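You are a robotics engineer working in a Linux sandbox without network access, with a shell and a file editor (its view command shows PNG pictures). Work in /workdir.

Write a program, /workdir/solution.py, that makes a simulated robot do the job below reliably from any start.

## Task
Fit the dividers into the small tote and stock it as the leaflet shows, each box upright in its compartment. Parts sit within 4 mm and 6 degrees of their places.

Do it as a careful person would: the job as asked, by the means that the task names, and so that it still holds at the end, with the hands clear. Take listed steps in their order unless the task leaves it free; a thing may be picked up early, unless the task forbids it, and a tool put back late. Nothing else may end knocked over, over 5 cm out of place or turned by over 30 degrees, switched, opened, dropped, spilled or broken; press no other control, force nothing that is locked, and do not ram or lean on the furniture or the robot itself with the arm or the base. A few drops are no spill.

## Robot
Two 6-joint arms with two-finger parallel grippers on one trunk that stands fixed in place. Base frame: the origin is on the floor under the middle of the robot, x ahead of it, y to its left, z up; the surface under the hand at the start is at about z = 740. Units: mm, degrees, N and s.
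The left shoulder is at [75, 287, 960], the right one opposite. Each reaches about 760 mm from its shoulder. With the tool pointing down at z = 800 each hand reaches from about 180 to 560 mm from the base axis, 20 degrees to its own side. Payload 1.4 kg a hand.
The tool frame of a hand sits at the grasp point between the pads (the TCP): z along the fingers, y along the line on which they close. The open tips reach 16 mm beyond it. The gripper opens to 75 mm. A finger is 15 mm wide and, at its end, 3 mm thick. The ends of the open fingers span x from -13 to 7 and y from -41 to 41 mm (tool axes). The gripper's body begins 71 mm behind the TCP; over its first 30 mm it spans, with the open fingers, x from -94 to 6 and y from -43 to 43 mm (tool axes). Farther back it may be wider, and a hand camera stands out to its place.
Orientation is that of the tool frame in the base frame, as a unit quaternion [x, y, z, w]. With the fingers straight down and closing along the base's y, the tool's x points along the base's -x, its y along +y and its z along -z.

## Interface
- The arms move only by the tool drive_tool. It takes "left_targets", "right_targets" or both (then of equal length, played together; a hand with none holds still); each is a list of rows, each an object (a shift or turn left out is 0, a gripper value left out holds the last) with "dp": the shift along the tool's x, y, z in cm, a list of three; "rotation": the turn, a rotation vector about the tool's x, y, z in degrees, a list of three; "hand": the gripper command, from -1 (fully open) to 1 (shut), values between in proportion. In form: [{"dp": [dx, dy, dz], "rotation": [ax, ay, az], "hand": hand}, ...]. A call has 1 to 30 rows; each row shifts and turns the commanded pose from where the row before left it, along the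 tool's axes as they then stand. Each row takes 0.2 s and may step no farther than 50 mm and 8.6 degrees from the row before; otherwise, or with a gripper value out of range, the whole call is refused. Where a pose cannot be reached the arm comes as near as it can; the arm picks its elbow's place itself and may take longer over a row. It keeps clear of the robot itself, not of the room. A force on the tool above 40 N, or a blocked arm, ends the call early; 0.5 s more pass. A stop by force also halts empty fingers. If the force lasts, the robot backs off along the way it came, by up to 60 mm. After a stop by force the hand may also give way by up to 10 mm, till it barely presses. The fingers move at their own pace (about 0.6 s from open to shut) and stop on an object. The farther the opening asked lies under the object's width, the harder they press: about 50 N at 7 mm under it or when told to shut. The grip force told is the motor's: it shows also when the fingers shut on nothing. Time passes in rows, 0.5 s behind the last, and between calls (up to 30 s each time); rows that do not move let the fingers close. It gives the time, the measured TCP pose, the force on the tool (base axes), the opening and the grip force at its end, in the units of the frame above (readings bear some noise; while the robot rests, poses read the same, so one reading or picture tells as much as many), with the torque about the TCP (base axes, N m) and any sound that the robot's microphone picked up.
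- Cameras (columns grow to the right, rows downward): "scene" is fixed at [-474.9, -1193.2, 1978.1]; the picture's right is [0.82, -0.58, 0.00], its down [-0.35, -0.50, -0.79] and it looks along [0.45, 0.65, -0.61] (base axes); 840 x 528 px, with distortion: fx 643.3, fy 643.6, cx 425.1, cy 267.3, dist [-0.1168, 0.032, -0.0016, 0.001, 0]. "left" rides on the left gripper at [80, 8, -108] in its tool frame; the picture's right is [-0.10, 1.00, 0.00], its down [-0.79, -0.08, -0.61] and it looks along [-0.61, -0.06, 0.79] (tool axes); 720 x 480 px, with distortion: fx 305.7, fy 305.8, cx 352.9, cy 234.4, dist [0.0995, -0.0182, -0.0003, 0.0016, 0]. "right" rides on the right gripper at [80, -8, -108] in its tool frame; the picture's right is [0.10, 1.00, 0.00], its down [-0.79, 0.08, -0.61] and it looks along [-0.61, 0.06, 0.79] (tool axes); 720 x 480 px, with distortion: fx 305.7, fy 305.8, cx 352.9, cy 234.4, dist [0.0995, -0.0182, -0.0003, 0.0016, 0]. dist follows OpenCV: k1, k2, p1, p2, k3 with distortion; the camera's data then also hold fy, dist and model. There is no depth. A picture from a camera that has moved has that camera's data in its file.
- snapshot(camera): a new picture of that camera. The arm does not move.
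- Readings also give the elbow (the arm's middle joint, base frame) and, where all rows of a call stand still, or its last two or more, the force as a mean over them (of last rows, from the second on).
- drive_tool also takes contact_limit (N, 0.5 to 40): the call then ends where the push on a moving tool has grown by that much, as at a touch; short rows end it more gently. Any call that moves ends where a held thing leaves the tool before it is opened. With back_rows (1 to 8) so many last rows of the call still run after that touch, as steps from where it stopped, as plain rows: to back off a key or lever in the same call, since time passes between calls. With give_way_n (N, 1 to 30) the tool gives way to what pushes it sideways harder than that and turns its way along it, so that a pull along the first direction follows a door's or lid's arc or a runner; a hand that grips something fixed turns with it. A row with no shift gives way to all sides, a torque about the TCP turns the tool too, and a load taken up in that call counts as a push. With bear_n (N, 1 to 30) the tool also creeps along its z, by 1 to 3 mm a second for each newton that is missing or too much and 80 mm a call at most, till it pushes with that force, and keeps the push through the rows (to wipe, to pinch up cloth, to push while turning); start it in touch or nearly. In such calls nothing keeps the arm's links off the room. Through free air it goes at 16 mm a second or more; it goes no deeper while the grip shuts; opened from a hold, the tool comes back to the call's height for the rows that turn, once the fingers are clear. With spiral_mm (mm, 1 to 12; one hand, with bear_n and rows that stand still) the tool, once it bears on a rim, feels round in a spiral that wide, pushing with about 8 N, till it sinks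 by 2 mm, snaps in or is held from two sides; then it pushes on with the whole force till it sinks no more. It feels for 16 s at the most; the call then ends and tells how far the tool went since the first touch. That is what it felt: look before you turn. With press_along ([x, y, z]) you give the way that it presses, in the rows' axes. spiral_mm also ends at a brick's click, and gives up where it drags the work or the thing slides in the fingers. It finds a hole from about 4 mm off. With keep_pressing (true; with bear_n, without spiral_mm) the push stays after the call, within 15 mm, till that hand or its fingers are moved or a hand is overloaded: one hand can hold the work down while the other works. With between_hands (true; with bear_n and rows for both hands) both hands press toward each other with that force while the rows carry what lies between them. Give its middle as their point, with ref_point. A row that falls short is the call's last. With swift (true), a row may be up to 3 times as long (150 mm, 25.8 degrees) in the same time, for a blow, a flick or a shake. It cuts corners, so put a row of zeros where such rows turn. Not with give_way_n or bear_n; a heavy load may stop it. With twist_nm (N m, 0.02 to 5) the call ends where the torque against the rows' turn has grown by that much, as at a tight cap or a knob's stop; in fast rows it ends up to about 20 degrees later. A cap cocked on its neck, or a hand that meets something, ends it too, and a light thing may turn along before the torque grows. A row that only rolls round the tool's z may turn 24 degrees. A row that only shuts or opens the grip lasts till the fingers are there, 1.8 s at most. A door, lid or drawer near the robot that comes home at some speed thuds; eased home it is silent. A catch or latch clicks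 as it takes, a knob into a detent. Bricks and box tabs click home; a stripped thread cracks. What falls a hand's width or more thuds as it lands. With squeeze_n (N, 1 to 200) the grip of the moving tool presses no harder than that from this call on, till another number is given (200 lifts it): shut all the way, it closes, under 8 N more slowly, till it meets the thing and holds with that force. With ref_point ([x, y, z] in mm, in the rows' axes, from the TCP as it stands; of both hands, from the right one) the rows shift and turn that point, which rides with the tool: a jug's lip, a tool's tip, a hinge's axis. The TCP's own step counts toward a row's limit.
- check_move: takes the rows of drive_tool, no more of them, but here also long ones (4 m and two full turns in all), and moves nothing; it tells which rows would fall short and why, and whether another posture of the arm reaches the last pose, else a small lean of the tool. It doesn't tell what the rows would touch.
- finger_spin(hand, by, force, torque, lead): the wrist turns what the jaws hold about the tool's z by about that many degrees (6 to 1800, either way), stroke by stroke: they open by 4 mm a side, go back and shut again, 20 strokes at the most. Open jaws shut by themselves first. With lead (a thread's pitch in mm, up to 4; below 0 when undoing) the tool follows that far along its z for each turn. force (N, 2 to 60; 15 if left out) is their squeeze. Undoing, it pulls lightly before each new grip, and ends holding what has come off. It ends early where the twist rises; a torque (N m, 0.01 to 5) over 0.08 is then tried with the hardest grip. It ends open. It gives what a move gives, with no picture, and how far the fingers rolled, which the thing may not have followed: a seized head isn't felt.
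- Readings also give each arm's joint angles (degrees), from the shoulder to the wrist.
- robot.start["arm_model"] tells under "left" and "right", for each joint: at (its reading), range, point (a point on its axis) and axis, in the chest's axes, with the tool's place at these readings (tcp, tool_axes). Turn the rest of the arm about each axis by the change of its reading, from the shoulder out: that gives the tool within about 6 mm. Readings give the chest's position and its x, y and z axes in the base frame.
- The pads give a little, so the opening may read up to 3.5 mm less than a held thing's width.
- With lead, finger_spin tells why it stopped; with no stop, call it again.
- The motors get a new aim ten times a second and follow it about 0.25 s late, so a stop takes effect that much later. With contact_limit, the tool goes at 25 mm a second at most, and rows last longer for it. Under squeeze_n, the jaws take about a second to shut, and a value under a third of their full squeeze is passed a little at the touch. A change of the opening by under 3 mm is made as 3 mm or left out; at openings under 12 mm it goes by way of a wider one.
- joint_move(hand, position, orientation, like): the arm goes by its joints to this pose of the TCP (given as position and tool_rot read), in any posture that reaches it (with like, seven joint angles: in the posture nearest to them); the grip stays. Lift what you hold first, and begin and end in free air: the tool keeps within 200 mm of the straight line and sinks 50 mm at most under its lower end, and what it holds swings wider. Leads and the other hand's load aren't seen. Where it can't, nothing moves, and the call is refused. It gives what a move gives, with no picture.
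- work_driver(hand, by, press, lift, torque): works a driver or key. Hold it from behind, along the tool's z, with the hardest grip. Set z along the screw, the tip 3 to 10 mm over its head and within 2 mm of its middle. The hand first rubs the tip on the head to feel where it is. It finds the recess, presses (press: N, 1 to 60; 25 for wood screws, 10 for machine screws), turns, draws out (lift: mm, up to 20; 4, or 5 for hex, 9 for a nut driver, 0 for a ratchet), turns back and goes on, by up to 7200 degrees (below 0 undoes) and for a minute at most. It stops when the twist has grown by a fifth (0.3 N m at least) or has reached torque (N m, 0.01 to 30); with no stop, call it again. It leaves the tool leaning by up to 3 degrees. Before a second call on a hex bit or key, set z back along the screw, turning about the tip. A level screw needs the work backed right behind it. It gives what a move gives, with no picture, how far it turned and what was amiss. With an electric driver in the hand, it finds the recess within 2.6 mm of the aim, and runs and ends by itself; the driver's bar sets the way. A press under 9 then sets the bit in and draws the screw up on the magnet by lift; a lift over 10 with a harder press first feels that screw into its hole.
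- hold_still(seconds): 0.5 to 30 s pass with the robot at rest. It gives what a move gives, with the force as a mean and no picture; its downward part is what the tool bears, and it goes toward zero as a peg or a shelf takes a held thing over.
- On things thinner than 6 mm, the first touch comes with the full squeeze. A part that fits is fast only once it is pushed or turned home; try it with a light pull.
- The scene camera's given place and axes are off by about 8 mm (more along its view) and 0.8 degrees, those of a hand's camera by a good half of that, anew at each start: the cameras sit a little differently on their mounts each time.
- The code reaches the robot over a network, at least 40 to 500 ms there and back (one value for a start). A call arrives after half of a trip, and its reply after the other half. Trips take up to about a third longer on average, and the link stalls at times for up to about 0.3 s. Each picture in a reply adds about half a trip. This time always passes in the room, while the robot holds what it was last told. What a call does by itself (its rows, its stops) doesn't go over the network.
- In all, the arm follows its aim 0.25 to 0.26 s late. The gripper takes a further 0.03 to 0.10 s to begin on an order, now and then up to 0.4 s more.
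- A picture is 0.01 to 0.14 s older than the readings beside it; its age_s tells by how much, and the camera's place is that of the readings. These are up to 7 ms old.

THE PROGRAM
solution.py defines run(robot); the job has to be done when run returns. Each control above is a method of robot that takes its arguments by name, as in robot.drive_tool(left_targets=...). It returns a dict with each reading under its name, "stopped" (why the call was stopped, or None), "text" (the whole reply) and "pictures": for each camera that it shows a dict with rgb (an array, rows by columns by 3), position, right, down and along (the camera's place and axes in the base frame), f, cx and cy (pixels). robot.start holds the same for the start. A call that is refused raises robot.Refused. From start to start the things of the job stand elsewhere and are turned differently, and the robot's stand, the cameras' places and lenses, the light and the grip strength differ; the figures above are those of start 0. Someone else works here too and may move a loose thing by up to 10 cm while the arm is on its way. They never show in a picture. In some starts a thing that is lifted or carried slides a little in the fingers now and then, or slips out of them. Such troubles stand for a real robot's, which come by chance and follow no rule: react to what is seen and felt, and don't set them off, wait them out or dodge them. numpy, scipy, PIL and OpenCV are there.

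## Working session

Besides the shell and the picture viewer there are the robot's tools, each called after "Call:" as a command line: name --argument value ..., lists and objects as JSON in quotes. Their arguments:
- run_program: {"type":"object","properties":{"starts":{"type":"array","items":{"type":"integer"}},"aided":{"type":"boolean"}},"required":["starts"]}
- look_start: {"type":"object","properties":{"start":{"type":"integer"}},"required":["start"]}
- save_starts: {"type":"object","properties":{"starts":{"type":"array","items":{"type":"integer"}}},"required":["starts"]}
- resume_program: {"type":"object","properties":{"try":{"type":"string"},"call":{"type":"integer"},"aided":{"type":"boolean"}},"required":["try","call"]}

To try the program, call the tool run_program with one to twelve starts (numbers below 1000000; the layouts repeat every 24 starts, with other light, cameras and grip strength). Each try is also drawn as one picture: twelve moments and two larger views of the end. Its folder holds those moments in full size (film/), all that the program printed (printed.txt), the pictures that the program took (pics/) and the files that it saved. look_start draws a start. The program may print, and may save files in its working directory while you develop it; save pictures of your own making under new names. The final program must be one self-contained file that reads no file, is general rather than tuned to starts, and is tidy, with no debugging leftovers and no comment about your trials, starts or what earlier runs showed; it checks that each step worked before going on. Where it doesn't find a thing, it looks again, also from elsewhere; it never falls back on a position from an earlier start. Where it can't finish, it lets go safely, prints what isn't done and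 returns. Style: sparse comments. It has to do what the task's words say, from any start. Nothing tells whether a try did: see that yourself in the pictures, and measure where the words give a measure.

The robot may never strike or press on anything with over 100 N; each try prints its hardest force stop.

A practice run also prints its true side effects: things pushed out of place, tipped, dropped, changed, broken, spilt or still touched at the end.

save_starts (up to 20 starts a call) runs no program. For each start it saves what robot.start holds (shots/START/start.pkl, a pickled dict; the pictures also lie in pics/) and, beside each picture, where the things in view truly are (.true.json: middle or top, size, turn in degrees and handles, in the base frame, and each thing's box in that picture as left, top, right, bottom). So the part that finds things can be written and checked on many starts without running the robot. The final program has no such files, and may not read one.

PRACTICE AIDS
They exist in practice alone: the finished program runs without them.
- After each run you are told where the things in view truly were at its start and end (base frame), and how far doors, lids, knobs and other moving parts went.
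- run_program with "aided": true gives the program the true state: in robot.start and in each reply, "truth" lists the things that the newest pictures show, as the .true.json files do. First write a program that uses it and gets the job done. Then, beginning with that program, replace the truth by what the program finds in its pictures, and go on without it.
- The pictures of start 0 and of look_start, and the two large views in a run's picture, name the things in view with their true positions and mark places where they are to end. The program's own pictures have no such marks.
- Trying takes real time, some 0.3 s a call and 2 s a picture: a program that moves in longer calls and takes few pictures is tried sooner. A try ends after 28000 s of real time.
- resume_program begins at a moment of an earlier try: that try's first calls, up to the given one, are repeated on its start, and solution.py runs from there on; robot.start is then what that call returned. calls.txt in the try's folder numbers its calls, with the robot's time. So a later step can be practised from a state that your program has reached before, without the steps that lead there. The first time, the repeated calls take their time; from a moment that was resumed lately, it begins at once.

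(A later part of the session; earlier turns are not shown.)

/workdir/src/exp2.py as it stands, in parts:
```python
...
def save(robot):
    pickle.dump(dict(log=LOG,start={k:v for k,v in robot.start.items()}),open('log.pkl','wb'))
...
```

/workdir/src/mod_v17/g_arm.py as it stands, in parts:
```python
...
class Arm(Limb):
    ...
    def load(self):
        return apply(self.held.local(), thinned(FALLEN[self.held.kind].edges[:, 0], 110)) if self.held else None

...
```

```bash
cd /workdir; cat mod/i_plan.py
```

```text
# ---------------------------------------------------------------- planning

Move = collections.namedtuple("Move", "cost arm thing grasp goal handover", defaults=[False])
NO_MOVE = Move(np.inf, None, None, None, None)
EASY, HARD, LAST_RESORT = 15, 40, 90
PITCHES = (-20, -10, 0, 10, 20, 30, 37, 44, 51, 58)
SKEWS = ((0, 0), (-1, 0), (1, 0), (0, -1), (0, 1))


def cheapest(moves):
    return min([NO_MOVE, *moves], key=lambda move: move.cost)


def grasps_from_above(pitches, alongs, levels, scale):
    """Tool poses whose fingertips reach down to the levels, and what speaks against each."""
    pitch, along, level = grid(pitches, alongs, levels).T
    tip = 15 * np.cos(np.radians(pitch)) + 6 * abs(np.sin(np.radians(pitch)))
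    return shift(along, 0, level + tip) @ pointing(0, pitch), (along / scale) ** 2 + (pitch / 20) ** 2


def grasps_of(kind, any_side=False):
    """Tool poses in a thing's frame, and what speaks against each."""
    half = SHAPES[kind].half
    if kind in BOXES:
        grasps, costs = grasps_from_above((*PITCHES, 65, 71), (0, -6, -12, -17), [half[2] - 22], 6)
        more, extra = grasps_from_above(range(-90, 91, 9), (-14, 0, 14), (-8, 6, 18), 6)
        shallow = more[:, 0, 3] * more[:, 0, 2] < 1e-6
        more, extra = more[shallow], 3 + extra[shallow] / 10 + abs(more[shallow, 2, 3]) / 30
    else:
        alongs = np.arange(24 - half[0], half[0] - 22, 7)
        grasps, costs = grasps_from_above((-40, -30, *PITCHES), alongs, [half[2] - 22], 28)
        more, extra = grasps_from_above(range(-20, 41, 10), alongs[::2], (-3, -8), 28)
        more, extra = turn(X, 90) @ more, 12 + 2 * extra
    if not any_side:
        return grasps, costs
    grasps, costs = np.concatenate([grasps, more]), np.concatenate([costs, extra])
    return np.concatenate([grasps, turn(X, 180) @ grasps]), np.tile(costs, 2)


def skewed(grasps, roll, yaw):
    """The grasps of a box, turned about its length and across it as far as the open fingers allow."""
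    pivots = shift(z=(grasps @ shift(x=-8))[:, 2, 3])
    return turn(Z, 18 * roll) @ pivots @ turn(X, 17 * yaw) @ inverse(pivots) @ grasps


def crowding(grasps):
    """What speaks against a grasp of a divider if the other hand is to take it by the middle."""
    hand = apply(grasps, np.array([(0, 0, 0), (-94, 0, -60), (90, 0, -120)]))[..., 0]
    return (np.maximum(45 - (hand * np.sign(hand[..., :1])).min(-1), 0) / 14) ** 2


def openings_for(kind, grasp):
    """How far the fingers may open beside a thing, the widest first."""
    width = 2 * abs(grasp[..., :3, 1]) @ SHAPES[kind].half
    return np.minimum(width[..., None] + (23, 18, 14, 10), 75)


class Planner(Cell):
    def __init__(self, robot):
        super().__init__(robot)
        self.setbacks, self.errand, self.first_stands = [], None, {}

    def place_of(self, slot):
        return self.world.tote.pose() @ slot[1]

    def occupant(self, slot):
        """The thing that stands in a slot, well or not."""
        for thing in self.world.of_kind(slot[0]):
            twist = misfit(thing.kind, thing.pose(), self.place_of(slot))
            if not thing.held and norm(twist[:3]) < 20 and norm(twist[3:]) < 25:
                return thing
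        return None

    def loose(self):
        placed = [self.occupant(slot) for slot in SLOTS]
        return [thing for thing in self.world.things if thing not in placed and thing.kind in (*BOXES, *DIVIDERS)]

    def strain(self, arm, thing, T, grasps, rise, but=(), least=1):
        """What it costs to have the thing at T, for each grasp and like turn; infinite where it cannot be."""
        tools = T @ turns_of(thing.kind) @ grasps[:, None]
        rises = pose(way_out(tools)[:, :, None] * np.array([[0], [45], [rise]]))
        joints = arm.joints_for(rises @ tools[:, :, None])
        margin = joint_margin(joints).min(-1)
        able = margin > least + 2
        cost = np.where(able, np.maximum(12 - margin, 0) / 2, np.inf)
        eyes = (rises @ tools[:, :, None] @ arm.camera.local())[..., :3, 3]
        cost += 8 * hidden(eyes, T[None, :3, 3], []).any((-2, -1))
        if self.world.over_tote(T[:3, 3]):  # an outstretched arm is unsteady
            cost[able] += (np.maximum(62 - joints[able][..., 2].min(-1), 0) / (11 if thing.kind in BOXES else 7)) ** 2
        if able.any():
            openings = openings_for(thing.kind, inverse(T) @ tools[able])[:, -1].repeat(2)
            room = arm.clearance(joints[able][:, :2].reshape(-1, 6), self.obstacles(but=[thing, *but]),
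                                 openings, between=thing.solids(T)).reshape(-1, 2).min(1)
            cost[able] += np.where(room > least, np.maximum(7 - room, 0), np.inf)
        for limb, tool in self.setbacks:
            if limb is arm:
                off = inverse(tool) @ tools
                turned = 3 - np.trace(off[..., :3, :3], 0, -2, -1)
                cost += 12 * np.exp(-(norm(off[..., :3, 3]) / 30) ** 2 - 12 * turned)
        return cost

    def best_move(self, thing, goal, memo, start=None, but=(), rise=88):
        """The cheapest way to bring a thing to a goal in one hold, as if the things in but were not there.

        Without a goal, it is the best hold for a handover. A box that cannot be taken squarely is taken askew.
        """
        skews = SKEWS[:1 if thing.kind in DIVIDERS or start is not None else 5 if thing.fallen else 3]
        start = thing.stance() if start is None else start
        any_side = thing.fallen and (start[2, 2] < 0.95 or goal is None or goal[2, 2] < 0.95)
        grasps, costs = grasps_of(thing.kind, any_side)

        def strain(arm, T, height, least=1, skew=SKEWS[0]):
            key = (arm, thing, T.tobytes(), height, skew, any_side, *but)
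            if key not in memo:
                memo[key] = self.strain(arm, thing, T, skewed(grasps, *skew), height, but, least)
            return memo[key]

        best = Move(np.inf, None, thing, None, goal)
        for skew, arm in itertools.product(skews, self.arms):
            risk = (LAST_RESORT if thing.fallen else 18) * any(skew)
            if best.cost < risk + 18 * any(skew):
                break
            picks = strain(arm, start, 45, -3 if thing.fallen and thing.kind in DIVIDERS else 1, skew)
            total = picks.min(1) + risk + costs * (1 + 0.6 * any(skew))
            if total.min() < best.cost:
                total += crowding(grasps) - 0.6 * costs if goal is None else strain(arm, goal, rise).min(1)
                k = np.argmin(total)
                if total[k] < best.cost:
                    grasp = turns_of(thing.kind)[np.argmin(picks[k])] @ skewed(grasps, *skew)[k]
                    best = Move(total[k], arm, thing, grasp, goal)
        return best

    def best_way(self, thing, goal, memo, start=None, but=()):
        """The best move to a goal; that of a divider may go by way of the other hand."""
        move = self.best_move(thing, goal, memo, start, but)
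        if thing.kind in DIVIDERS and move.cost > 22:
            pick = self.best_move(thing, None, memo, start, but)
            if pick.cost + 22 < move.cost:
                return pick._replace(cost=pick.cost + 22, goal=goal, handover=True)
        return move

    def free_spots(self, box, near, away=None, lying=False):
        """Poses on the table with room around them for a box, the handiest first."""
        spots = grid(range(200, 581, 15), range(-560, 501, 15), [TABLE + 10])
        spots = spots[self.world.on_ground(spots, 20 + 20 * lying)]
        room = gap(spots, self.obstacles(but=[box]))
        free = (room > 52 + 18 * lying) & ~self.world.over_tote(spots)
        if away is not None:
            free &= norm(spots[:, :2] - away) > 230
        spots, room = spots[free], room[free]
        spots = spots[np.argsort(norm(spots[:, :2] - near) - 3 * room + RNG.uniform(0, 120, len(spots)))][:60]
        return (shift(spots[:, 0], spots[:, 1], TABLE + box.shape.half[0 if lying else 2])
                @ turn(Z, RNG.uniform(-180, 180, len(spots))) @ turn(Y, 90 * lying))

    def relay(self, box, goal, stops, memo):
        """The first of two moves that bring a box to its goal by way of one of the stops."""
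        found = []
        for stop in stops:
            first = self.best_move(box, stop, memo)
            cost = first.cost + 9 + (self.best_move(box, goal, memo, stop).cost if first.arm else 0)
            found += [first._replace(cost=cost)] * int(cost < np.inf)
            if len(found) > 5:
                break
        return cheapest(found)

    def detour(self, box, goal, memo):
        """The first move of a way over the table; a lying box may have to be turned before it can be stood up."""
        near = (goal + box.pose())[:2, 3] * [0.3, 0.5]
        stops = self.free_spots(box, near)
        best = self.relay(box, goal, stops, memo)
        for stop in stops[:8 * box.fallen]:
            if best.cost > LAST_RESORT:
                best = cheapest([best, self.relay(box, stop, self.free_spots(box, near, lying=True)[:30], memo)])
        return best

    def take_away(self, box, spot, memo):
        return cheapest(self.best_move(box, stop, memo) for stop in self.free_spots(box, box.pose()[:2, 3], spot)[:12])

    def unblock(self, thing, goal, memo):
        """A move that takes away the box that hinders a thing most."""
        def cost(but):
            return self.best_way(thing, None if thing.fallen else goal, memo, but=but).cost

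        spot, found = thing.pose()[:2, 3], []
        for box in self.loose():
            if box.kind in BOXES and box is not thing and min(norm(box.pose()[:2, 3] - [spot, goal[:2, 3]])) < 220:
                if cost([box]) + 6 < cost([]):
                    away = self.take_away(box, spot, memo)
                    found.append(away._replace(cost=away.cost + cost([box]) + 6 + HARD * thing.fallen))
        return cheapest(found)

    def assign(self, slots, memo):
        """A direct move for each of the slots; what has fallen is not left out."""
        moves = []
        for kind in dict.fromkeys(kind for kind, _ in slots):
            goals = [self.place_of(slot) for slot in slots if slot[0] == kind]
            things = [thing for thing in self.loose() if thing.kind == kind]
            table = [[self.best_way(thing, goal, memo) for thing in things] for goal in goals]
            moves += min(([row[k] for row, k in zip(table, order)]
                          for order in itertools.permutations(range(len(things)), min(len(goals), len(things)))),
                         key=lambda chosen: sum(min(move.cost, HARD) - 2 * HARD * move.thing.fallen for move in chosen))
        return moves

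    def plan(self, slots):
        """The next move: for what has fallen, or else for the slot that is hardest to fill."""
        memo = {}
        for move in sorted(self.assign(slots, memo), key=lambda move: (not move.thing.fallen, -move.cost)):
            if move.cost > EASY:
                move = cheapest([move, self.unblock(move.thing, move.goal, memo),
                                 self.detour(move.thing, move.goal, memo) if move.thing.kind in BOXES else NO_MOVE])
            if move.arm:
                return move
        return NO_MOVE

    def plan_drag(self, kind, slots):
        """A small move of a stand, by one of its dividers, that brings them all within easy reach; else NO_MOVE.

        If a box is in its way, the move takes that box away instead.
        """
        dividers, boxes = self.world.in_stand(kind), [box for box in self.loose() if box.kind in BOXES]
        (place, half), memo = self.world.stands[kind], {}
        fixed = self.obstacles(but=[kind, *dividers, *boxes])
        first = nearest_turn(kind, place, self.first_stands.setdefault(kind, place))
        points = np.vstack([apply(place, grid(*[np.linspace(-1, 1, 9)] * 2, [1]) * half)]
                           + [apply(divider.pose(), divider.shape.edges[::3, 0]) for divider in dividers])

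        def crowds(way, solids):
            return gap(apply(way, points), solids, 8).min() < gap(points, solids, 8).min()

        def cost_after(D, divider, but):
            return min(self.best_way(divider, self.place_of(slot), memo, D @ divider.stance(), but).cost
                       for slot in slots)

        dividers.sort(key=lambda divider: -cost_after(np.eye(4), divider, dividers))
        best = NO_MOVE._replace(cost=min(cost_after(np.eye(4), dividers[0], dividers), 99) - 10 if dividers else 0)
        for _ in range(150 * (best.cost > 5)):
            twist = np.array([*turn(Z, RNG.uniform(0, 360))[:3, 0] * RNG.uniform(10, 38), 0, 0, RNG.uniform(-22, 22)])
            way = place @ from_twist(np.linspace(0.2, 1, 5)[:, None] * twist) @ inverse(place)
            total = to_twist(inverse(first) @ way[-1] @ place)
            if norm(total[:3]) > 40 or abs(total[5]) > 24 or crowds(way, fixed) or crowds(way, TRUNK):
                continue
            in_way = [box for box in boxes if crowds(way, box.solids())]
            cost = least = 6 * len(in_way) + norm(twist) / 20
            for divider in dividers:
                if cost < best.cost:
                    cost = max(cost, least + cost_after(way[-1], divider, dividers + in_way))
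            for divider in dividers * int(cost < best.cost):
                move = self.best_move(divider, way[-1] @ divider.stance(), memo, but=dividers + in_way, rise=45)
                if cost + move.cost / 5 < best.cost:
                    opener = self.take_away(in_way[0], place[:2, 3], memo) if in_way else move
                    best = opener._replace(cost=cost + move.cost / 5) if opener.arm else best
        return best if best.arm else NO_MOVE

    def plan_handover(self, giver, goal):
        """The joints at which one arm offers its divider, and the grasp in which the other takes it."""
        divider, taker, solids, count = giver.held, giver.partner, self.obstacles(), 4000
        grasps, costs = grasps_of(divider.kind)
        costs = np.minimum(costs + self.strain(taker, divider, goal, grasps, 88).min(1),
                           HARD + 0.4 * costs + crowding(grasps))
        grasps = (turns_of(divider.kind) @ grasps[np.argsort(costs), None]).reshape(-1, 4, 4)
        back = shift(z=(0, -65))
        tools = (pose(RNG.uniform((240, -140, 900), (460, 140, 1050), (count, 3)))
                 @ pointing(RNG.uniform(-180, 180, count), RNG.uniform(0, 100, count))
                 @ turn(Z, RNG.uniform(-120, 120, count)))
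        offers = giver.joints_for(tools[:, None] @ back)
        margins = joint_margin(offers).min(1)
        offered, offers, margins = tools[margins > 12] @ divider.local(), offers[margins > 12], margins[margins > 12]
        for grasp in grasps:
            takes = taker.joints_for((offered @ grasp)[:, None] @ back)
            margin = np.minimum(margins, joint_margin(takes).min(1)) * ((offered @ grasp)[:, 2, 3] > CRUISE + 25)
            for k in np.argsort(-1 * (margin > 12) * (np.minimum(margin, 25) + 10 * offered[:, 2, 2]))[:3]:
                if (margin[k] > 12
                        and taker.clearance(takes[k], solids, 26, between=divider.solids(offered[k]),
                                            other=giver.bulk(offers[k, 0], loaded=False)).min() > 8
                        and giver.clearance(offers[k], solids, 75, other=taker.bulk(takes[k, 0])).min() > 0
                        and giver.clearance(offers[k, 0], [*solids, slab(828)], load=giver.load())[0] > 10):
                    return offers[k, 0], grasp
        raise Mishap(f"no way is found to hand the {divider.name} over")
```

```bash
cd /workdir; cat tmp/rp.py; cat tmp/rp1.py; cat tmp/rp2.py; cat runs/041_start266/printed.txt; sed -n 180,300p runs/041_start266/calls.txt | cut -c1-200
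```

```text
"""replays the pictures of a clean run"""
exec(open('/workdir/tmp/obs.py').read())
import json
from PIL import Image
def pic(run,name):
    p=json.load(open(f'/workdir/runs/{run}/pics/{name}.json'));p['rgb']=np.array(Image.open(f'/workdir/runs/{run}/pics/{name}.png').convert('RGB'));return p
def names(run): return sorted(f[:-4] for f in os.listdir(f'/workdir/runs/{run}/pics') if f.endswith('png') and 'scene' not in f)
def begin(run,start):
    st=pickle.load(open(f'/workdir/shots/{start}/start.pkl','rb'));job=Job(Fake(st));return job,job.world,{a.side:a for a in job.arms}
exec(open('/workdir/tmp/rp.py').read())
np.set_printoptions(precision=1,suppress=True,linewidth=200)
run='039_start252'
job,w,A=begin(run,252)
ns=names(run)
n=0
for nm in ns:
    k=int(nm[:3]);arm=A[nm[4:]]
    if k>33: break
    w.notes=[];sh=w.see(arm,pic(run,nm));n+=1
    if n==10: w.calibrate()
for t in w.things: print(t.kind,t.pose()[:3,3],heading(t.pose()).round(1))
w.close_survey()
pickle.dump(job,open('tmp/cache/rp252.pkl','wb'))
exec(open('/workdir/tmp/rp.py').read())
np.set_printoptions(precision=1,suppress=True,linewidth=200)
run='039_start252'
job=pickle.load(open('tmp/cache/rp252.pkl','rb'));w=job.world;A={a.side:a for a in job.arms}
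for t in w.of_kind('long'): w.forget(t)
for k in (0,1):
    t=Thing(w.state,'long',w.tote,SLOTS[k][1],0);t.loosen(t.freedom()[0]);w.things.append(t)
w.tote.loosen((3,3,0,0,0,1))
arm=A['left'];arm.opening=27
def near(): return min(w.of_kind('short'),key=lambda t:abs((inverse(arm.pose())@t.pose())[1,3]))
for nm in '153 160 162 165 174 177 179 183 185 187 190'.split():
    p=pic(run,nm+'_left')
    if nm=='174':
        T0=arm.pose();T1=arm.pose(solve_joints(arm.sign, arm.camera_read(p) @ inverse(arm.camera.anchor)))
        d=near();tw=to_twist(inverse(d.pose())@T1@inverse(T0)@d.pose())*ON_TABLE;D=d.pose()@from_twist(tw)@inverse(d.pose());print('drag',tw)
        for t in w.of_kind('short'): t.attach(None,D@t.pose(),(3,3,.1,.05,.05,3))
    if nm=='190': arm.opening=2;pickle.dump(job,open('tmp/cache/rp252b.pkl','wb'))
    w.notes=[];sh=w.see(arm,p)
    print(nm,'tool',arm.pose()[:3,3],'y axis tilt',np.degrees(arm.pose()[2,1]).round(1),'q',arm.q)
    for t in w.of_kind('short'): print('    ',t.pose()[:3,3],heading(t.pose()).round(1),'lean',np.degrees(t.pose()[2,1]).round(1),round(float(sh.get(t,-1)),2),'in tool',(inverse(arm.pose())@t.pose())[:3,3])
    print("    stance",[np.degrees(t.stance()[2,:2]).round(2) for t in w.of_kind("short")])
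    for n in []:
        if n[0] in('review',): print('       ',*n)
the long divider is not where it was
the short divider does not go into its slots
no way is found to hand the short divider over
no way is found to hand the short divider over
no way is found to hand the short divider over
no way is found to hand the short divider over
no way is found to hand the short divider over
no way is found to hand the short divider over
no way is found to hand the short divider over
no way is found to hand the short divider over
no way is found to hand the short divider over
Not in place: short divider, short divider, short divider, blue box, blue box, pink box, red box, orange box, purple box, red box, orange box, purple box, green box, green box
180 550.1 s snapshot
181 556.5 s drive_tool
182 556.7 s snapshot
183 559.2 s drive_tool
184 561.1 s drive_tool
185 561.2 s snapshot
186 567.6 s drive_tool
187 568.5 s joint_move
188 568.6 s snapshot
189 573.8 s drive_tool
190 573.9 s snapshot
191 580.4 s drive_tool
192 585.3 s drive_tool
193 590.2 s drive_tool
194 590.4 s snapshot
195 591.5 s snapshot
196 597.6 s drive_tool
197 602.5 s drive_tool
198 602.6 s snapshot
199 603.7 s snapshot
200 609.8 s drive_tool
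201 614.8 s drive_tool
202 614.9 s snapshot
203 616.1 s snapshot
204 622.2 s drive_tool
205 627.0 s drive_tool
206 627.2 s snapshot
207 628.4 s snapshot
208 634.6 s drive_tool
209 639.5 s drive_tool
210 639.6 s snapshot
211 640.8 s snapshot
212 647.4 s drive_tool
213 652.3 s drive_tool
214 652.4 s snapshot
215 653.6 s snapshot
216 659.9 s drive_tool
217 664.8 s drive_tool
218 665.0 s snapshot
219 666.1 s snapshot
220 673.2 s drive_tool
221 673.4 s snapshot
222 674.6 s snapshot
223 681.3 s drive_tool
224 681.4 s snapshot
225 682.5 s snapshot
226 689.4 s drive_tool
227 689.6 s snapshot
228 690.6 s snapshot
229 693.8 s drive_tool
230 693.9 s snapshot
231 695.6 s drive_tool
232 696.5 s joint_move
233 696.7 s snapshot
234 699.4 s drive_tool
235 699.5 s snapshot
236 706.4 s drive_tool
237 711.3 s drive_tool
238 711.4 s snapshot
239 712.9 s snapshot
240 719.5 s drive_tool
241 719.7 s snapshot
242 721.2 s snapshot
243 727.7 s drive_tool
244 732.7 s drive_tool
245 737.6 s drive_tool
246 737.8 s snapshot
247 739.2 s snapshot
248 745.3 s drive_tool
249 750.2 s drive_tool
250 750.4 s snapshot
251 751.7 s snapshot
252 758.6 s drive_tool
253 758.7 s snapshot
254 760.2 s snapshot
255 767.0 s drive_tool
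256 771.9 s drive_tool
257 776.8 s drive_tool
258 776.9 s snapshot
259 778.4 s snapshot
260 785.4 s drive_tool
261 785.6 s snapshot
262 787.0 s snapshot
263 790.5 s drive_tool
264 790.7 s snapshot
265 792.3 s drive_tool
266 793.2 s joint_move
267 793.4 s snapshot
268 796.1 s drive_tool
269 796.2 s snapshot
270 802.7 s drive_tool
271 807.6 s drive_tool
272 812.6 s drive_tool
273 812.7 s snapshot
274 813.9 s snapshot
275 820.6 s drive_tool
276 820.8 s snapshot
277 822.0 s snapshot
278 828.4 s drive_tool
279 828.5 s snapshot
280 829.7 s snapshot
281 836.8 s drive_tool
282 837.0 s snapshot
283 838.2 s snapshot
284 844.9 s drive_tool
285 845.1 s snapshot
286 846.3 s snapshot
287 853.3 s drive_tool
288 853.4 s snapshot
289 854.5 s snapshot
290 857.8 s drive_tool
291 858.0 s snapshot
292 862.4 s drive_tool
293 872.1 s drive_tool
294 872.3 s snapshot
295 882.8 s drive_tool
296 882.9 s snapshot
297 893.6 s drive_tool
298 893.8 s snapshot
299 904.5 s drive_tool
300 904.6 s snapshot
```

```bash
cd /workdir; cat mod/g_arm.py mod/h_job.py; ls runs/041_start266 | head -20
```

```text
# ---------------------------------------------------------------- moving

DITHER = np.outer([*np.linspace(2.4, 0.7, 20) * (-1) ** np.arange(20), 0], FRICTION * [1, 1, -1, 1, 1, 1])
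SAG = 1.4 * FRICTION * [0, 1, 1, 0, 0, 0]  # by how much shoulder and elbow may hang on their way
CRUISE = 868
PARKED = np.array([-35, -12, 105, 70, 90, 0.0])


def way_out(T):
    """The direction in which open fingers come and go: upward along their pads, or else straight back."""
    straight = (abs(T[..., 2, 1:2]) > 0.5) | (T[..., 2, 3:] > CRUISE)
    return np.where(straight, -T[..., :3, 2], unit(Z - T[..., 2, 1:2] * T[..., :3, 1]))


class Mishap(Exception):
    """A step did not go as planned; the job takes stock and goes on."""


class Arm(Limb):
    def __init__(self, robot, state, side):
        super().__init__(state, side, robot.start)
        self.robot, self.grip_force, self.partner, self.sees = robot, 0, None, set()
        self.aim, self.bias, self.rows_since_sync = self.q, np.zeros(6), np.inf

    def read(self, reply):
        for arm in (self, self.partner):
            arm.moved_to(arm.joints_read(reply))
            arm.opening, arm.grip_force = reply[arm.side + "_opening"], reply[arm.side + "_finger_force"]

    def send(self, rows, **options):
        for k in range(0, len(rows), 30):
            try:
                reply = self.robot.drive_tool(**{self.side + "_targets": rows[k:k + 30]}, **options)
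                self.read(reply)
                trouble = reply["stopped"] or next((key for key in reply if "out of reach" in key), None)
            except self.robot.Refused as refusal:
                trouble = f"refused: {refusal}"
            if trouble:
                self.aim, self.bias, self.rows_since_sync = self.q, np.zeros(6), np.inf
                raise Mishap(f"{self.side} arm: {trouble}")
        self.rows_since_sync += len(rows)

    def resync(self):
        """Makes the commanded pose known: rows only add to it, and their errors add up."""
        T = forward(self.sign, self.aim)
        with contextlib.suppress(self.robot.Refused):
            self.read(self.robot.joint_move(hand=self.side, position=T[:3, 3].tolist(),
                                            orientation=Rotation.from_matrix(T[:3, :3]).as_quat().tolist(),
                                            like=np.insert(self.aim, 2, 0).tolist()))
            self.rows_since_sync = 0

    def drive(self, waypoints, speed=40, **options):
        """Goes through joint waypoints, in rows of at most speed mm."""
        if self.rows_since_sync == np.inf:
            self.resync()
        path = [self.aim]
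        for q in waypoints:
            way = forward(self.sign, np.linspace(path[-1], q, 9))
            steps = to_twist(inverse(way[:-1]) @ way[1:])
            count = 8 * max(norm(steps[:, :3]).max() / speed, norm(steps[:, 3:]).max() / min(speed / 5, 8))
            path += list(np.linspace(path[-1], q, 1 + max(1, int(np.ceil(count))))[1:])
        poses = forward(self.sign, np.array(path))
        self.aim = path[-1]
        self.send([{"dp": (step[:3] / 10).tolist(), "rotation": step[3:].tolist()}
                   for step in to_twist(inverse(poses[:-1]) @ poses[1:])], **options)

    def set_opening(self, opening, **options):
        self.send([{"hand": float(np.clip(1 - opening / 37.5, -1, 1))}, {}], **options)

    def reach(self, T):
        q = self.joints_for(T)
        if np.min(joint_margin(q)) < -0.5:
            raise Mishap(f"out of the {self.side} arm's reach")
        return q

    def raised(self, T, height, direction=Z):
        """The pose off T by that height, or as far as the arm reaches."""
        rises = pose(np.outer(np.linspace(0, height, 25), direction)) @ T
        return rises[np.cumprod(joint_margin(self.joints_for(rises[1:])) > 2).sum()]

    def glide(self, T, speed=15, dither=DITHER, free=True, **options):
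        """Goes in a straight line, leading each joint by its friction, and comes to rest there."""
        start = self.pose()
        twist = to_twist(inverse(start) @ T)
        count = int(np.ceil(max(norm(twist[:3]) / speed, norm(twist[3:]) * 5 / speed, 1)))
        line = np.vstack([self.q, self.reach(start @ from_twist(np.arange(1, count + 1)[:, None] / count * twist))])
        lead = FRICTION * np.clip(np.diff(line, axis=0) / 0.2, -1, 1) * 0.8
        self.drive([*(line[1:] + lead + self.bias), *(line[-1] + self.bias + dither)], **options)
        if len(dither) and free:
            self.learn(line[-1])

    def settle(self, T, free=True):
        """Shakes the joints free of their friction at a pose nearby."""
        q = self.reach(T)
        self.drive(q + self.bias + DITHER)
        if free:
            self.learn(q)

    def learn(self, q):
        """Takes a miss in free air into the bias; less of what mere friction may explain."""
        def limited(change, most):
            twist = to_twist(inverse(forward(self.sign, q)) @ forward(self.sign, q + change))
            return change * most / max(norm(twist[:3]), 6 * norm(twist[3:]), most)

        miss = limited(q - self.q, 18)
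        self.bias = limited(self.bias + 0.9 * miss - 0.45 * np.clip(miss, -0.4 * FRICTION, 0.4 * FRICTION), 35)

    def lift(self, height, direction=Z, speed=15):
        self.glide(self.raised(self.pose(), height, direction), speed, DITHER[:0])

    def withdraw(self):
        """Takes the open fingers away from what stands between them; straight up if that way is barred."""
        self.bias, direction = np.zeros(6), way_out(self.pose())
        try:
            self.lift(26, direction, 8)
            self.lift(max(CRUISE - self.pose()[2, 3], 35), direction)
        except Mishap:
            note("WITHDRAW barred")
            self.lift(max(CRUISE + 10 - self.pose()[2, 3], 20), Z, 8)

    def clearance(self, q, solids, opening=None, load=None, between=(), other=None):
        """The room in mm around the arm at each row of joints; the fingers may touch the solids between them."""
        q, opening = np.atleast_2d(q), self.opening if opening is None else opening
        fingers = [finger_points(opening, side) for side in (-1, 1)]
        slight = np.concatenate(fingers if load is None else [*fingers, load], -2)
        true, read = self.frames(q), with_tool(link_frames(self.sign, q))
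        centres, points = self.ball_centres(true), apply(true[:, 6], slight)
        radii, hand = self.balls[:, 3] + np.where(self.links < 3, 10, 4), self.links > 2
        rooms = [np.minimum(gap(centres, [*solids, *between]), centres[..., 2] - TABLE) - radii,
                 np.minimum(gap(points, solids, 35), points[..., 2] - TABLE),
                 gap(self.ball_centres(read)[:, hand], TRUNK) - radii[hand] + 10,
                 gap(apply(read[:, 6], slight), TRUNK, 35)]
        if other is not None:
            rooms.append((norm(centres[:, :, None] - other[:, :3]) - other[:, 3]).min(2) - radii - 15)
            rooms.append((norm(points[:, ::3, None] - other[:, :3]) - other[:, 3]).min(2) - 15)
        return np.hstack(rooms).min(1)

    def load(self):
        return apply(self.held.local(), thinned(FALLEN[self.held.kind].edges[:, 0], 110)) if self.held else None

    def bulk(self, q=None, loaded=True):
        """Balls (x, y, z, radius) that take in the arm and, with the smallest radius, its fingers and load."""
        frames = self.frames(self.q if q is None else q)
        slight = np.vstack([finger_points(self.opening, side)[::4] for side in (-1, 1)]
                           + ([self.load()[::2]] if self.held and loaded else []))
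        return np.vstack([np.column_stack([self.ball_centres(frames), self.balls[:, 3]]),
                          np.column_stack([apply(frames[6], slight), np.full(len(slight), 4)])])

    def route(self, goal, solids, other):
        """Joint waypoints that keep the arm and its load clear on the way to the goal, or None."""
        def room(q):
            return np.min([self.clearance(q + sag, solids, load=self.load(), other=other) for sag in (0, SAG)], 0)

        ends = np.array([self.q, goal])
        tools, rooms = self.pose(ends), room(ends)

        def free(a, b):
            way = np.linspace(a, b, 2 + int(abs(b - a).max() / 3))
            off = norm(self.pose(way)[:, None, :3, 3] - tools[:, :3, 3])
            return (room(way) >= np.minimum((rooms - 3 + 0.15 * off).min(1), 22)).all()

        if free(self.q, goal):
            return [goal]
        inward = (self.stand.anchor[:3, 3] - tools[:, :3, 3]) * [1, 1, 0]
        for attempt in [*range(200)] * 2:
            raised = pose(inward * RNG.uniform(-0.002 * attempt, min(0.02 * attempt, 0.5), (2, 1))
                          + Z * RNG.uniform(20, 60 + 2 * attempt, (2, 1)))
            vias = self.joints_for(raised @ tools) + RNG.normal(size=(2, 6)) * max(attempt - 30, 0) / 8
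            vias = np.clip(vias, LOW + 4, HIGH - 4)
            if joint_margin(vias).min() > 3 and free(self.q, vias[0]) and free(vias[1], goal):
                middle = vias.mean(0) + (PARKED - vias.mean(0)) * [0, 1, 1, 0, 0, 0] * RNG.uniform(0.2, 1)
                if free(*vias):
                    return [*vias, goal]
                if free(vias[0], middle) and free(middle, vias[1]):
                    return [vias[0], middle, vias[1], goal]
        return None


# ---------------------------------------------------------------- going places and looking

def slab(top):
    """The space over the whole table up to that height."""
    return shift(520, 0, TABLE), np.array([400, 800, top - TABLE])


class Cell:
    def __init__(self, robot):
        self.robot, state = robot, Filter(46)
        self.arms = [Arm(robot, state, side) for side in ("right", "left")]
        self.arms[0].partner, self.arms[1].partner = self.arms[::-1]
        self.world = World(state, self.arms)

    def obstacles(self, but=()):
        solids = self.world.solids(but=[*but, *(arm.held for arm in self.arms)])
        solids += [stand for kind, stand in self.world.stands.items() if kind not in but]
        if not self.world.surveyed:
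            solids.append(slab(870))
        if not self.world.of_kind("leaflet"):
            solids.append((shift(800, 0, TABLE), np.array([200, 380, 280])))
        return solids

    def travel(self, arm, goal):
        """Goes to these joints, if it can above all that someone may have moved unseen."""
        solids, other = self.obstacles(), arm.partner.bulk()
        high = arm.clearance([arm.q, goal], [slab(828)], load=arm.load()).min() > 0
        way = high and arm.route(goal, [*solids, slab(828)], other) or arm.route(goal, solids, other)
        if not way:
            raise Mishap(f"no free way for the {arm.side} arm")
        arm.bias, arm.sees = arm.bias * 0.5, set()
        arm.drive(way, 28 if arm.held else 42)
        if arm.rows_since_sync > 200:
            arm.resync()

    def park(self, arm):
        if abs(arm.aim - PARKED).max() > 1:
            self.travel(arm, PARKED)

    def look(self, arm):
        """Takes a picture, and returns the things that it shows where they are thought to be."""
        shares = self.world.see(arm, self.robot.snapshot(camera=arm.side)["pictures"][arm.side])
        arm.sees = {thing for thing, share in shares.items() if share > 0.6 - 0.05 * thing.held}
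        return arm.sees

    def find(self, arm, thing):
        """Looks for a thing where it should be; if it is not seen, again with less trust in it and in the arm."""
        for slack in (0.3, 0.8, 0):
            if thing in self.look(arm):
                return True
            arm.doubt(slack)
            if thing in self.world.things:
                thing.loosen(thing.leeway(6 * slack, 6 * slack))
        return False

    def in_view(self, thing):
        return any(thing in arm.sees for arm in self.arms)

    def viewpoint(self, arm, targets, worth, ranges, other=None, count=3000):
        """Joints from which the camera has the best view; worth(eyes, visible) rates each candidate."""
        azimuth, slant = RNG.uniform(-180, 180, count), RNG.uniform(5, 60, count)
        aims = targets[RNG.integers(len(targets), size=(count, 3))]
        aims = np.where(RNG.random((count, 1)) < 0.5, aims.mean(1), aims[:, 0])
        cameras = (pose(aims) @ turn(Z, azimuth) @ turn(X, 180 + slant) @ shift(z=-RNG.uniform(*ranges, count))
                   @ turn(Z, RNG.normal(0, 20, count)) @ turn(X, -RNG.uniform(15, 30, count)))
        joints = arm.joints_for(cameras @ inverse(arm.camera.local()))
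        reached = joint_margin(joints) > 8
        joints, cameras = joints[reached], cameras[reached]
        other = arm.partner.bulk() if other is None else other
        eyes = cameras[:, :3, 3]
        covered = arm.lens.cover(arm.outline(arm.camera)[:3], 14, rim=16)
        visible = arm.lens.locate(apply(inverse(cameras), targets), covered)[1]
        visible &= ~hidden(eyes, targets, self.world.solids(but=[limb.held for limb in self.arms]))
        sight = targets - eyes[:, None]
        for *centre, radius in other[other[:, 3] > 4]:
            along = np.clip((sight * (centre - eyes[:, None])).sum(-1) / (sight ** 2).sum(-1), 0, 1)
            visible &= norm(eyes[:, None] + along[..., None] * sight - centre) > radius + 5
        rating = worth(eyes, visible) * (1 - abs(joints - arm.q).max(1) / 900)
        order = np.argsort(-rating)
        for best in (order[k:k + 25] for k in range(0, len(order), 25)):
            roomy = arm.clearance(joints[best], self.obstacles(), load=arm.load(), other=other) > 25
            if roomy.any():
                return joints[best[roomy][0]], rating[best[roomy][0]], visible[best[roomy][0]]
        return arm.q, 0, np.zeros(len(targets), bool)

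    def inspect(self, points, arms=None, ranges=(170, 400)):
        """Looks at these points, all in one picture if it can, with the arm that sees them best."""
        def worth(eyes, visible):
            return visible.mean(1) ** 4 * (1 - norm(eyes - points.mean(0)) / 1200)

        options = [(*self.viewpoint(arm, points, worth, ranges), arm) for arm in arms or self.arms]
        q, _, _, arm = max(options, key=lambda option: option[1])
        self.travel(arm, q)
        return self.look(arm)

    def inspect_tote(self, arm):
        return self.inspect(apply(self.world.tote.pose(), CORNERS[1::2] * [105, 155, 60]), [arm], (220, 400))

    def survey(self):
        """Looks over the table until everything has been seen."""
        spots = grid(range(180, 830, 45), range(-680, 580, 45), [830])
        unseen = np.ones(len(spots))

        def in_range(eyes):
            return norm(spots - eyes[:, None]) < np.minimum(500, 1.7 * (eyes[:, 2:] - 830))

        for turn_number in range(30):
            arm = self.arms[turn_number // 4 % 2]
            if len(self.world.album) >= 10:
                self.world.calibrate()
            searching = self.world.calibrated
            if searching and not self.world.missing():
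                break
            self.park(arm.partner)
            leads = [lead for lead in self.world.leads if lead[0] in self.world.missing()]
            if searching and turn_number % 2 == 0 and leads:
                kind, T = leads[-1 - turn_number // 2 % len(leads)]
                self.inspect(apply(T, 1.15 * SHAPES[kind].top), ranges=(220, 450))
                continue

            def worth(eyes, visible):
                return (visible * in_range(eyes)) @ unseen

            q, _, visible = self.viewpoint(arm, spots, worth, (260, 420))
            self.travel(arm, q)
            self.look(arm)
            unseen[visible & in_range(arm.camera.pose()[None, :3, 3])[0]] *= 0.3
        self.world.close_survey()


calls.txt
film
film.png
pics
printed.txt
solution.py
```

```bash
cd /workdir; ls runs/041_start266/pics | grep png | sed -n 1,400p | tr '\n' ' ' | cut -c1-2500; echo; python - <<'E'
import json,glob,numpy as np
np.set_printoptions(precision=1,suppress=True)
for f in sorted(glob.glob('runs/041_start266/pics/*.json')):
    k=int(f.split('/')[-1][:3])
    if 186<=k<=292 and 'left' in f:
        p=json.load(open(f));print(k,np.array(p['position']),np.array(p['along']).round(3)*100)
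E
```

```text
000_left.png 000_right.png 000_scene.png 007_right.png 010_right.png 013_right.png 016_right.png 020_left.png 024_left.png 027_left.png 029_left.png 033_right.png 037_right.png 040_right.png 044_right.png 047_right.png 050_right.png 054_right.png 057_left.png 062_left.png 063_right.png 066_left.png 067_right.png 071_left.png 072_right.png 074_left.png 075_right.png 081_left.png 082_right.png 085_left.png 086_right.png 088_left.png 089_right.png 093_left.png 094_right.png 096_left.png 097_right.png 103_left.png 104_right.png 108_right.png 109_left.png 116_left.png 118_left.png 122_left.png 124_left.png 128_left.png 131_left.png 134_left.png 136_right.png 141_right.png 142_left.png 146_right.png 147_left.png 149_right.png 150_left.png 152_right.png 153_left.png 156_right.png 157_left.png 159_right.png 160_left.png 162_right.png 163_left.png 167_right.png 168_left.png 170_right.png 171_left.png 173_right.png 174_left.png 177_right.png 178_left.png 180_right.png 181_left.png 185_left.png 186_right.png 192_left.png 194_left.png 196_left.png 205_left.png 208_left.png 210_left.png 215_left.png 217_left.png 220_left.png 223_left.png 226_right.png 230_right.png 231_left.png 234_right.png 235_left.png 239_right.png 240_left.png 243_right.png 244_left.png 247_right.png 248_left.png 252_right.png 253_left.png 256_right.png 257_left.png 259_right.png 260_left.png 262_right.png 263_left.png 266_right.png 267_left.png 269_left.png 272_left.png 274_right.png 277_right.png 278_left.png 281_right.png 282_left.png 286_right.png 287_left.png 290_right.png 291_left.png 294_right.png 295_left.png 299_right.png 300_left.png 302_right.png 303_left.png 305_left.png 308_left.png 310_right.png 315_right.png 316_left.png 318_right.png 319_left.png 321_right.png 322_left.png 324_right.png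 325_left.png 327_right.png 329_left.png 331_right.png 332_left.png 334_left.png 337_left.png 339_left.png 342_left.png 344_left.png 346_left.png 348_left.png 350_left.png 353_left.png 355_left.png 357_left.png 359_left.png 361_left.png 364_left.png 366_left.png 368_left.png 370_left.png 372_left.png 374_left.png 377_left.png 379_left.png 381_left.png 383_left.png 385_left.png 387_left.png 390_left.png 392_left.png 

192 [474.4 469.  979.5] [ 11.8 -61.6 -77.9]
194 [474.4 473.7 936.1] [ 11.9 -61.7 -77.8]
196 [473.2 473.1 907.2] [ 11.8 -61.8 -77.7]
205 [442.1 465.8 973.3] [ 19.  -59.7 -77.9]
208 [519.5 537.5 929.6] [ 31.4 -87.2 -37.5]
210 [523.  537.2 883.5] [ 30.9 -88.  -36.1]
215 [520.3 536.9 852.8] [ 30.9 -87.9 -36.3]
217 [523.8 535.7 856.8] [ 30.3 -88.1 -36.4]
220 [522.7 534.4 953.2] [ 30.6 -88.  -36.4]
223 [416.7  41.1 976.3] [ 86.6 -18.  -46.7]
231 [412.6  39.5 959.8] [ 88.4 -16.8 -43.7]
235 [411.4  40.4 950. ] [ 87.8 -16.1 -45. ]
240 [411.8  40.3 957.6] [ 88.2 -16.6 -44.2]
244 [410.   40.5 952.6] [ 87.7 -15.9 -45.3]
248 [411.4  40.5 955.5] [ 88.1 -16.  -44.5]
253 [410.8  41.6 938.7] [ 88.  -16.2 -44.6]
257 [412.9  41.4 939. ] [ 87.9 -16.3 -44.8]
260 [401.6  40.8 913.6] [ 92.4 -16.2 -34.6]
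263 [400.4  40.7 896.5] [ 92.7 -16.  -33.8]
267 [399.5  40.5 885.7] [ 92.8 -16.8 -33.2]
269 [399.9  41.8 964.1] [ 92.8 -16.7 -33.2]
272 [409.9  40.  974.2] [ 88.3 -16.1 -44. ]
278 [411.8  40.7 953.1] [ 88.1 -16.  -44.5]
282 [411.   40.5 938.7] [ 88.1 -16.1 -44.6]
287 [414.8  40.7 940.9] [ 88.2 -16.3 -44.3]
291 [414.3  41.  938.7] [ 88.2 -16.1 -44.3]
```

```bash
cd /workdir; python - <<'E'
import json,glob,numpy as np
np.set_printoptions(precision=1,suppress=True)
for f in sorted(glob.glob('runs/041_start266/pics/*.json')):
    k=int(f.split('/')[-1][:3])
    if 286<=k<=345 and 'left' in f:
        p=json.load(open(f));print(k,np.array(p['position']),np.array(p['along']).round(3)*100)
E
python tmp/mm.py tmp/m.png 2 1 runs/041_start266/pics/{262_right,266_right,263_left,267_left,302_right,331_right}.png; grep -n "FLOOR" mod/c_shapes.py | head -3
```

```text
287 [414.8  40.7 940.9] [ 88.2 -16.3 -44.3]
291 [414.3  41.  938.7] [ 88.2 -16.1 -44.3]
295 [403.   41.3 914. ] [ 92.3 -16.1 -35. ]
300 [400.5  40.4 895.3] [ 92.6 -16.  -34.3]
303 [401.2  40.6 885.7] [ 92.8 -16.8 -33.3]
305 [401.9  42.7 963.3] [ 92.8 -16.7 -33.2]
308 [411.7  40.8 974.1] [ 88.4 -15.9 -43.9]
316 [413.   39.7 954.8] [ 88.4 -15.8 -44.1]
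319 [412.5  40.8 937.7] [ 88.1 -15.9 -44.5]
322 [415.1  40.  937.1] [ 88.2 -15.6 -44.5]
325 [403.   41.2 912.4] [ 92.4 -15.9 -34.7]
329 [400.7  40.8 894.8] [ 92.6 -16.  -34.1]
332 [401.   40.1 885.2] [ 93.  -16.3 -32.8]
334 [402.   41.4 962.3] [ 92.8 -16.2 -33.6]
337 [401.3  41.5 965.7] [ 92.7 -16.2 -33.8]
339 [401.8  41.7 966.8] [ 92.8 -16.2 -33.6]
342 [402.2  41.8 966.9] [ 92.8 -16.1 -33.4]
344 [402.1  42.2 966.6] [ 92.8 -16.1 -33.6]
113:FLOOR = -31
117:STEPS = [[("long", shift(x, 0, FLOOR + 30) @ turn(Z, 90)) for x in (32.8, -32.8)],
118:         [("short", shift(0, y, FLOOR + 30)) for y in (-74.25, 0, 74.25)]]
```

View /workdir/tmp/m.png

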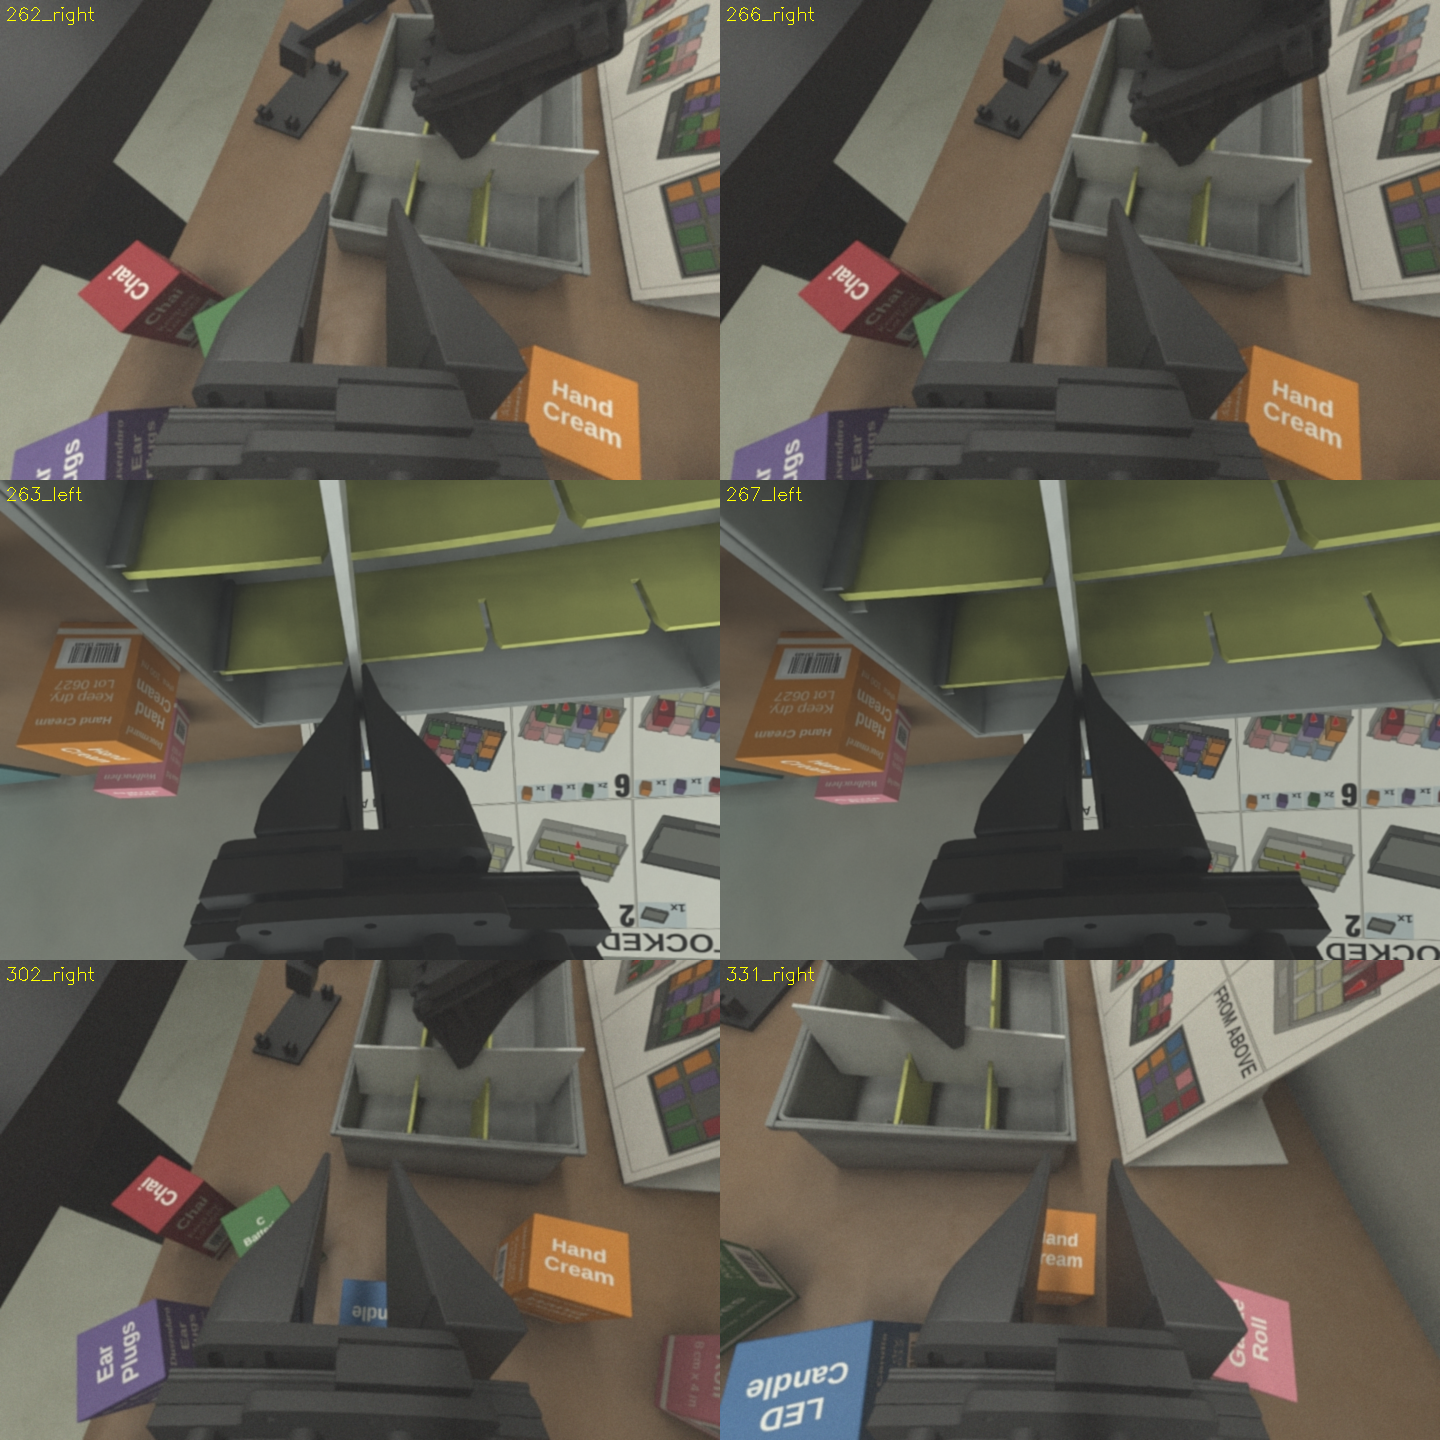

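```bash
cd /workdir; python - <<'E'
from PIL import Image
R='runs/041_start266/pics/'
L=[('262_right',(330,100,620,260)),('266_right',(330,100,620,260)),('329_left',(60,0,560,276)),('331_right',(50,20,370,196)),('327_right',(50,0,370,176)),('186_right',(0,0,720,400))]
M=Image.new('RGB',(1740,1440))
for i,(n,b) in enumerate(L):
    M.paste(Image.open(R+n+'.png').convert('RGB').crop(b).resize((870,480),Image.BICUBIC),(i%2*870,i//2*480))
M.save('tmp/m.png')
E
sed -n 60,150p mod/c_shapes.py
```

```text
    return Shape(size, tint, block_edges(size),
                 [(p, Z) for p in spread((-length / 2, 0, 30), (length / 2, 0, 30), 7)])


def lying_shape(tint, length, slots, slot_side):
    """A divider that shows a face."""
    def on_faces(xs, zs):
        return [((x, 1.5 * side, z), side * Y) for x, z, side in grid(xs, zs, (-1, 1))]

    size = (length, 3, 60)
    return Shape(size, tint, block_edges(size), on_faces(np.linspace(-0.46, 0.46, 12) * length, (-24, -8, 8, 24)),
                 marks=on_faces(slots, slot_side * np.arange(6, 27, 4)))


def tote_shape():
    walls = [(shift(x=s * 101), np.array([4, 155, 35])) for s in (-1, 1)]
    walls += [(shift(y=s * 151), np.array([105, 4, 35])) for s in (-1, 1)]
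    walls += [(shift(x, y, -3), np.array([7, 4, 32])) for x, y in grid((-32.8, 32.8), (-143, 143))]
    rim = [edge for inset in (0, 8.5, 14.9) for edge in outline(shift(z=34.5), 210 - inset, 310 - inset)]
    skin = [((x, y, 35), Z) for x, y in grid(np.linspace(-85, 85, 5), np.linspace(-135, 135, 7))]
    shape = Shape((210, 310, 70), "grey", rim, skin, walls)
    # From near, the groove in the rim is sharp and the rounded inner edge is not.
    inset = (shape.half - abs(shape.edges[:, 0]))[:, :2].min(1)
    shape.ranges[(inset > 2) & (inset < 6), 1] = shape.ranges[inset > 6, 0] = 210
    return shape


def leaflet_shape():
    face = shift(z=-128) @ turn(Y, -60) @ shift(x=154.5)
    prop = shift(x=190, z=-128) @ turn(Y, -120) @ shift(x=95)
    skin = [(p, face[:3, 2]) for p in apply(face, grid(np.linspace(-140, 140, 7), np.linspace(-200, 200, 9), [0]))]
    solids = [(face @ shift(z=-2), np.array([150.5, 211, 2])), (prop, np.array([95, 211, 2]))]
    return Shape((300, 422, 256), "white", outline(face, 301, 422), skin, solids)


def fingers_shape():
    """The outline of the open fingers as the hand's camera sees it."""
    line = np.array([(-31.3, 37.5, -19), (-18.9, 37.5, 0), (-6.1, 37.5, 14.8), (5.25, 37.5, 14.8),
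                     (5.25, 40.2, 14.8), (6.65, 44.2, -13.9), (7.7, 56.2, -45)])
    edges = [(a * mirror, b * mirror, X, X) for mirror in ((1, 1, 1), (1, -1, 1)) for a, b in zip(line, line[1:])]
    return Shape((1, 1, 1), None, edges, [], step=2)


DIVIDERS = ("long", "short")
BOXES = {"blue": 96, "pink": 94, "red": 92, "orange": 88, "purple": 86, "green": 84}
SHAPES = {colour: box_shape(colour, True) for colour in BOXES}
SHAPES.update({"tote": tote_shape(), "leaflet": leaflet_shape(), "fingers": fingers_shape(),
               "long": divider_shape("yellow", 292), "short": divider_shape("streak", 192)})
FALLEN = {**SHAPES, **{colour: box_shape(colour, False) for colour in BOXES},
          "long": lying_shape("yellow", 292, (-74.25, 0, 74.25), 1),
          "short": lying_shape("white", 192, (-32.8, 32.8), -1)}

# The leaflet's plan in the tote's frame (x away from the robot, y to its left), in its order of steps.
FLOOR = -31
ROWS = [(65.7, ("blue", "blue", "pink", "red")),
        (0, ("orange", "purple", None, "red")),
        (-65.7, ("orange", "purple", "green", "green"))]
STEPS = [[("long", shift(x, 0, FLOOR + 30) @ turn(Z, 90)) for x in (32.8, -32.8)],
         [("short", shift(0, y, FLOOR + 30)) for y in (-74.25, 0, 74.25)]]
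STEPS += [[(colour, shift(x, y, FLOOR + BOXES[colour] / 2))
           for colour, y in zip(colours, (111.4, 37.1, -37.1, -111.4)) if colour] for x, colours in ROWS]
SLOTS = [slot for step in STEPS for slot in step]


def name_of(kind):
    return kind + (" box" if kind in BOXES else " divider" if kind in DIVIDERS else "")


def turns_of(kind):
    return turn(Z, np.arange(0, 360, 90 if kind in BOXES else 180))


def nearest_turn(kind, T, goal):
    """The one among the like turns of a goal that lies nearest to T."""
    goals = goal @ turns_of(kind)
    return goals[np.argmax(np.trace(inverse(goals) @ T, 0, 1, 2))]


def misfit(kind, T, goal):
    return to_twist(inverse(goal) @ nearest_turn(kind, goal, T))


def finger_points(opening, side):
    """Points on the skin of one finger, in the tool frame."""
    levels = [(15, -7, 3), (8, -13, 4), (0, -19, 5), (-7, -24, 6), (-14, -29, 7), (-26, -40, 12),
              (-38, -58, 17), (-52, -94, 24), (-64, -94, 26)]
    shut = np.array([(x, side * y, z) for z, far, thick in levels
                     for x in np.linspace(7, far, 2 + (7 - far) // 14) for y in (0, thick)])
    return shut + side * np.asarray(opening)[..., None, None] / 2 * Y
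```

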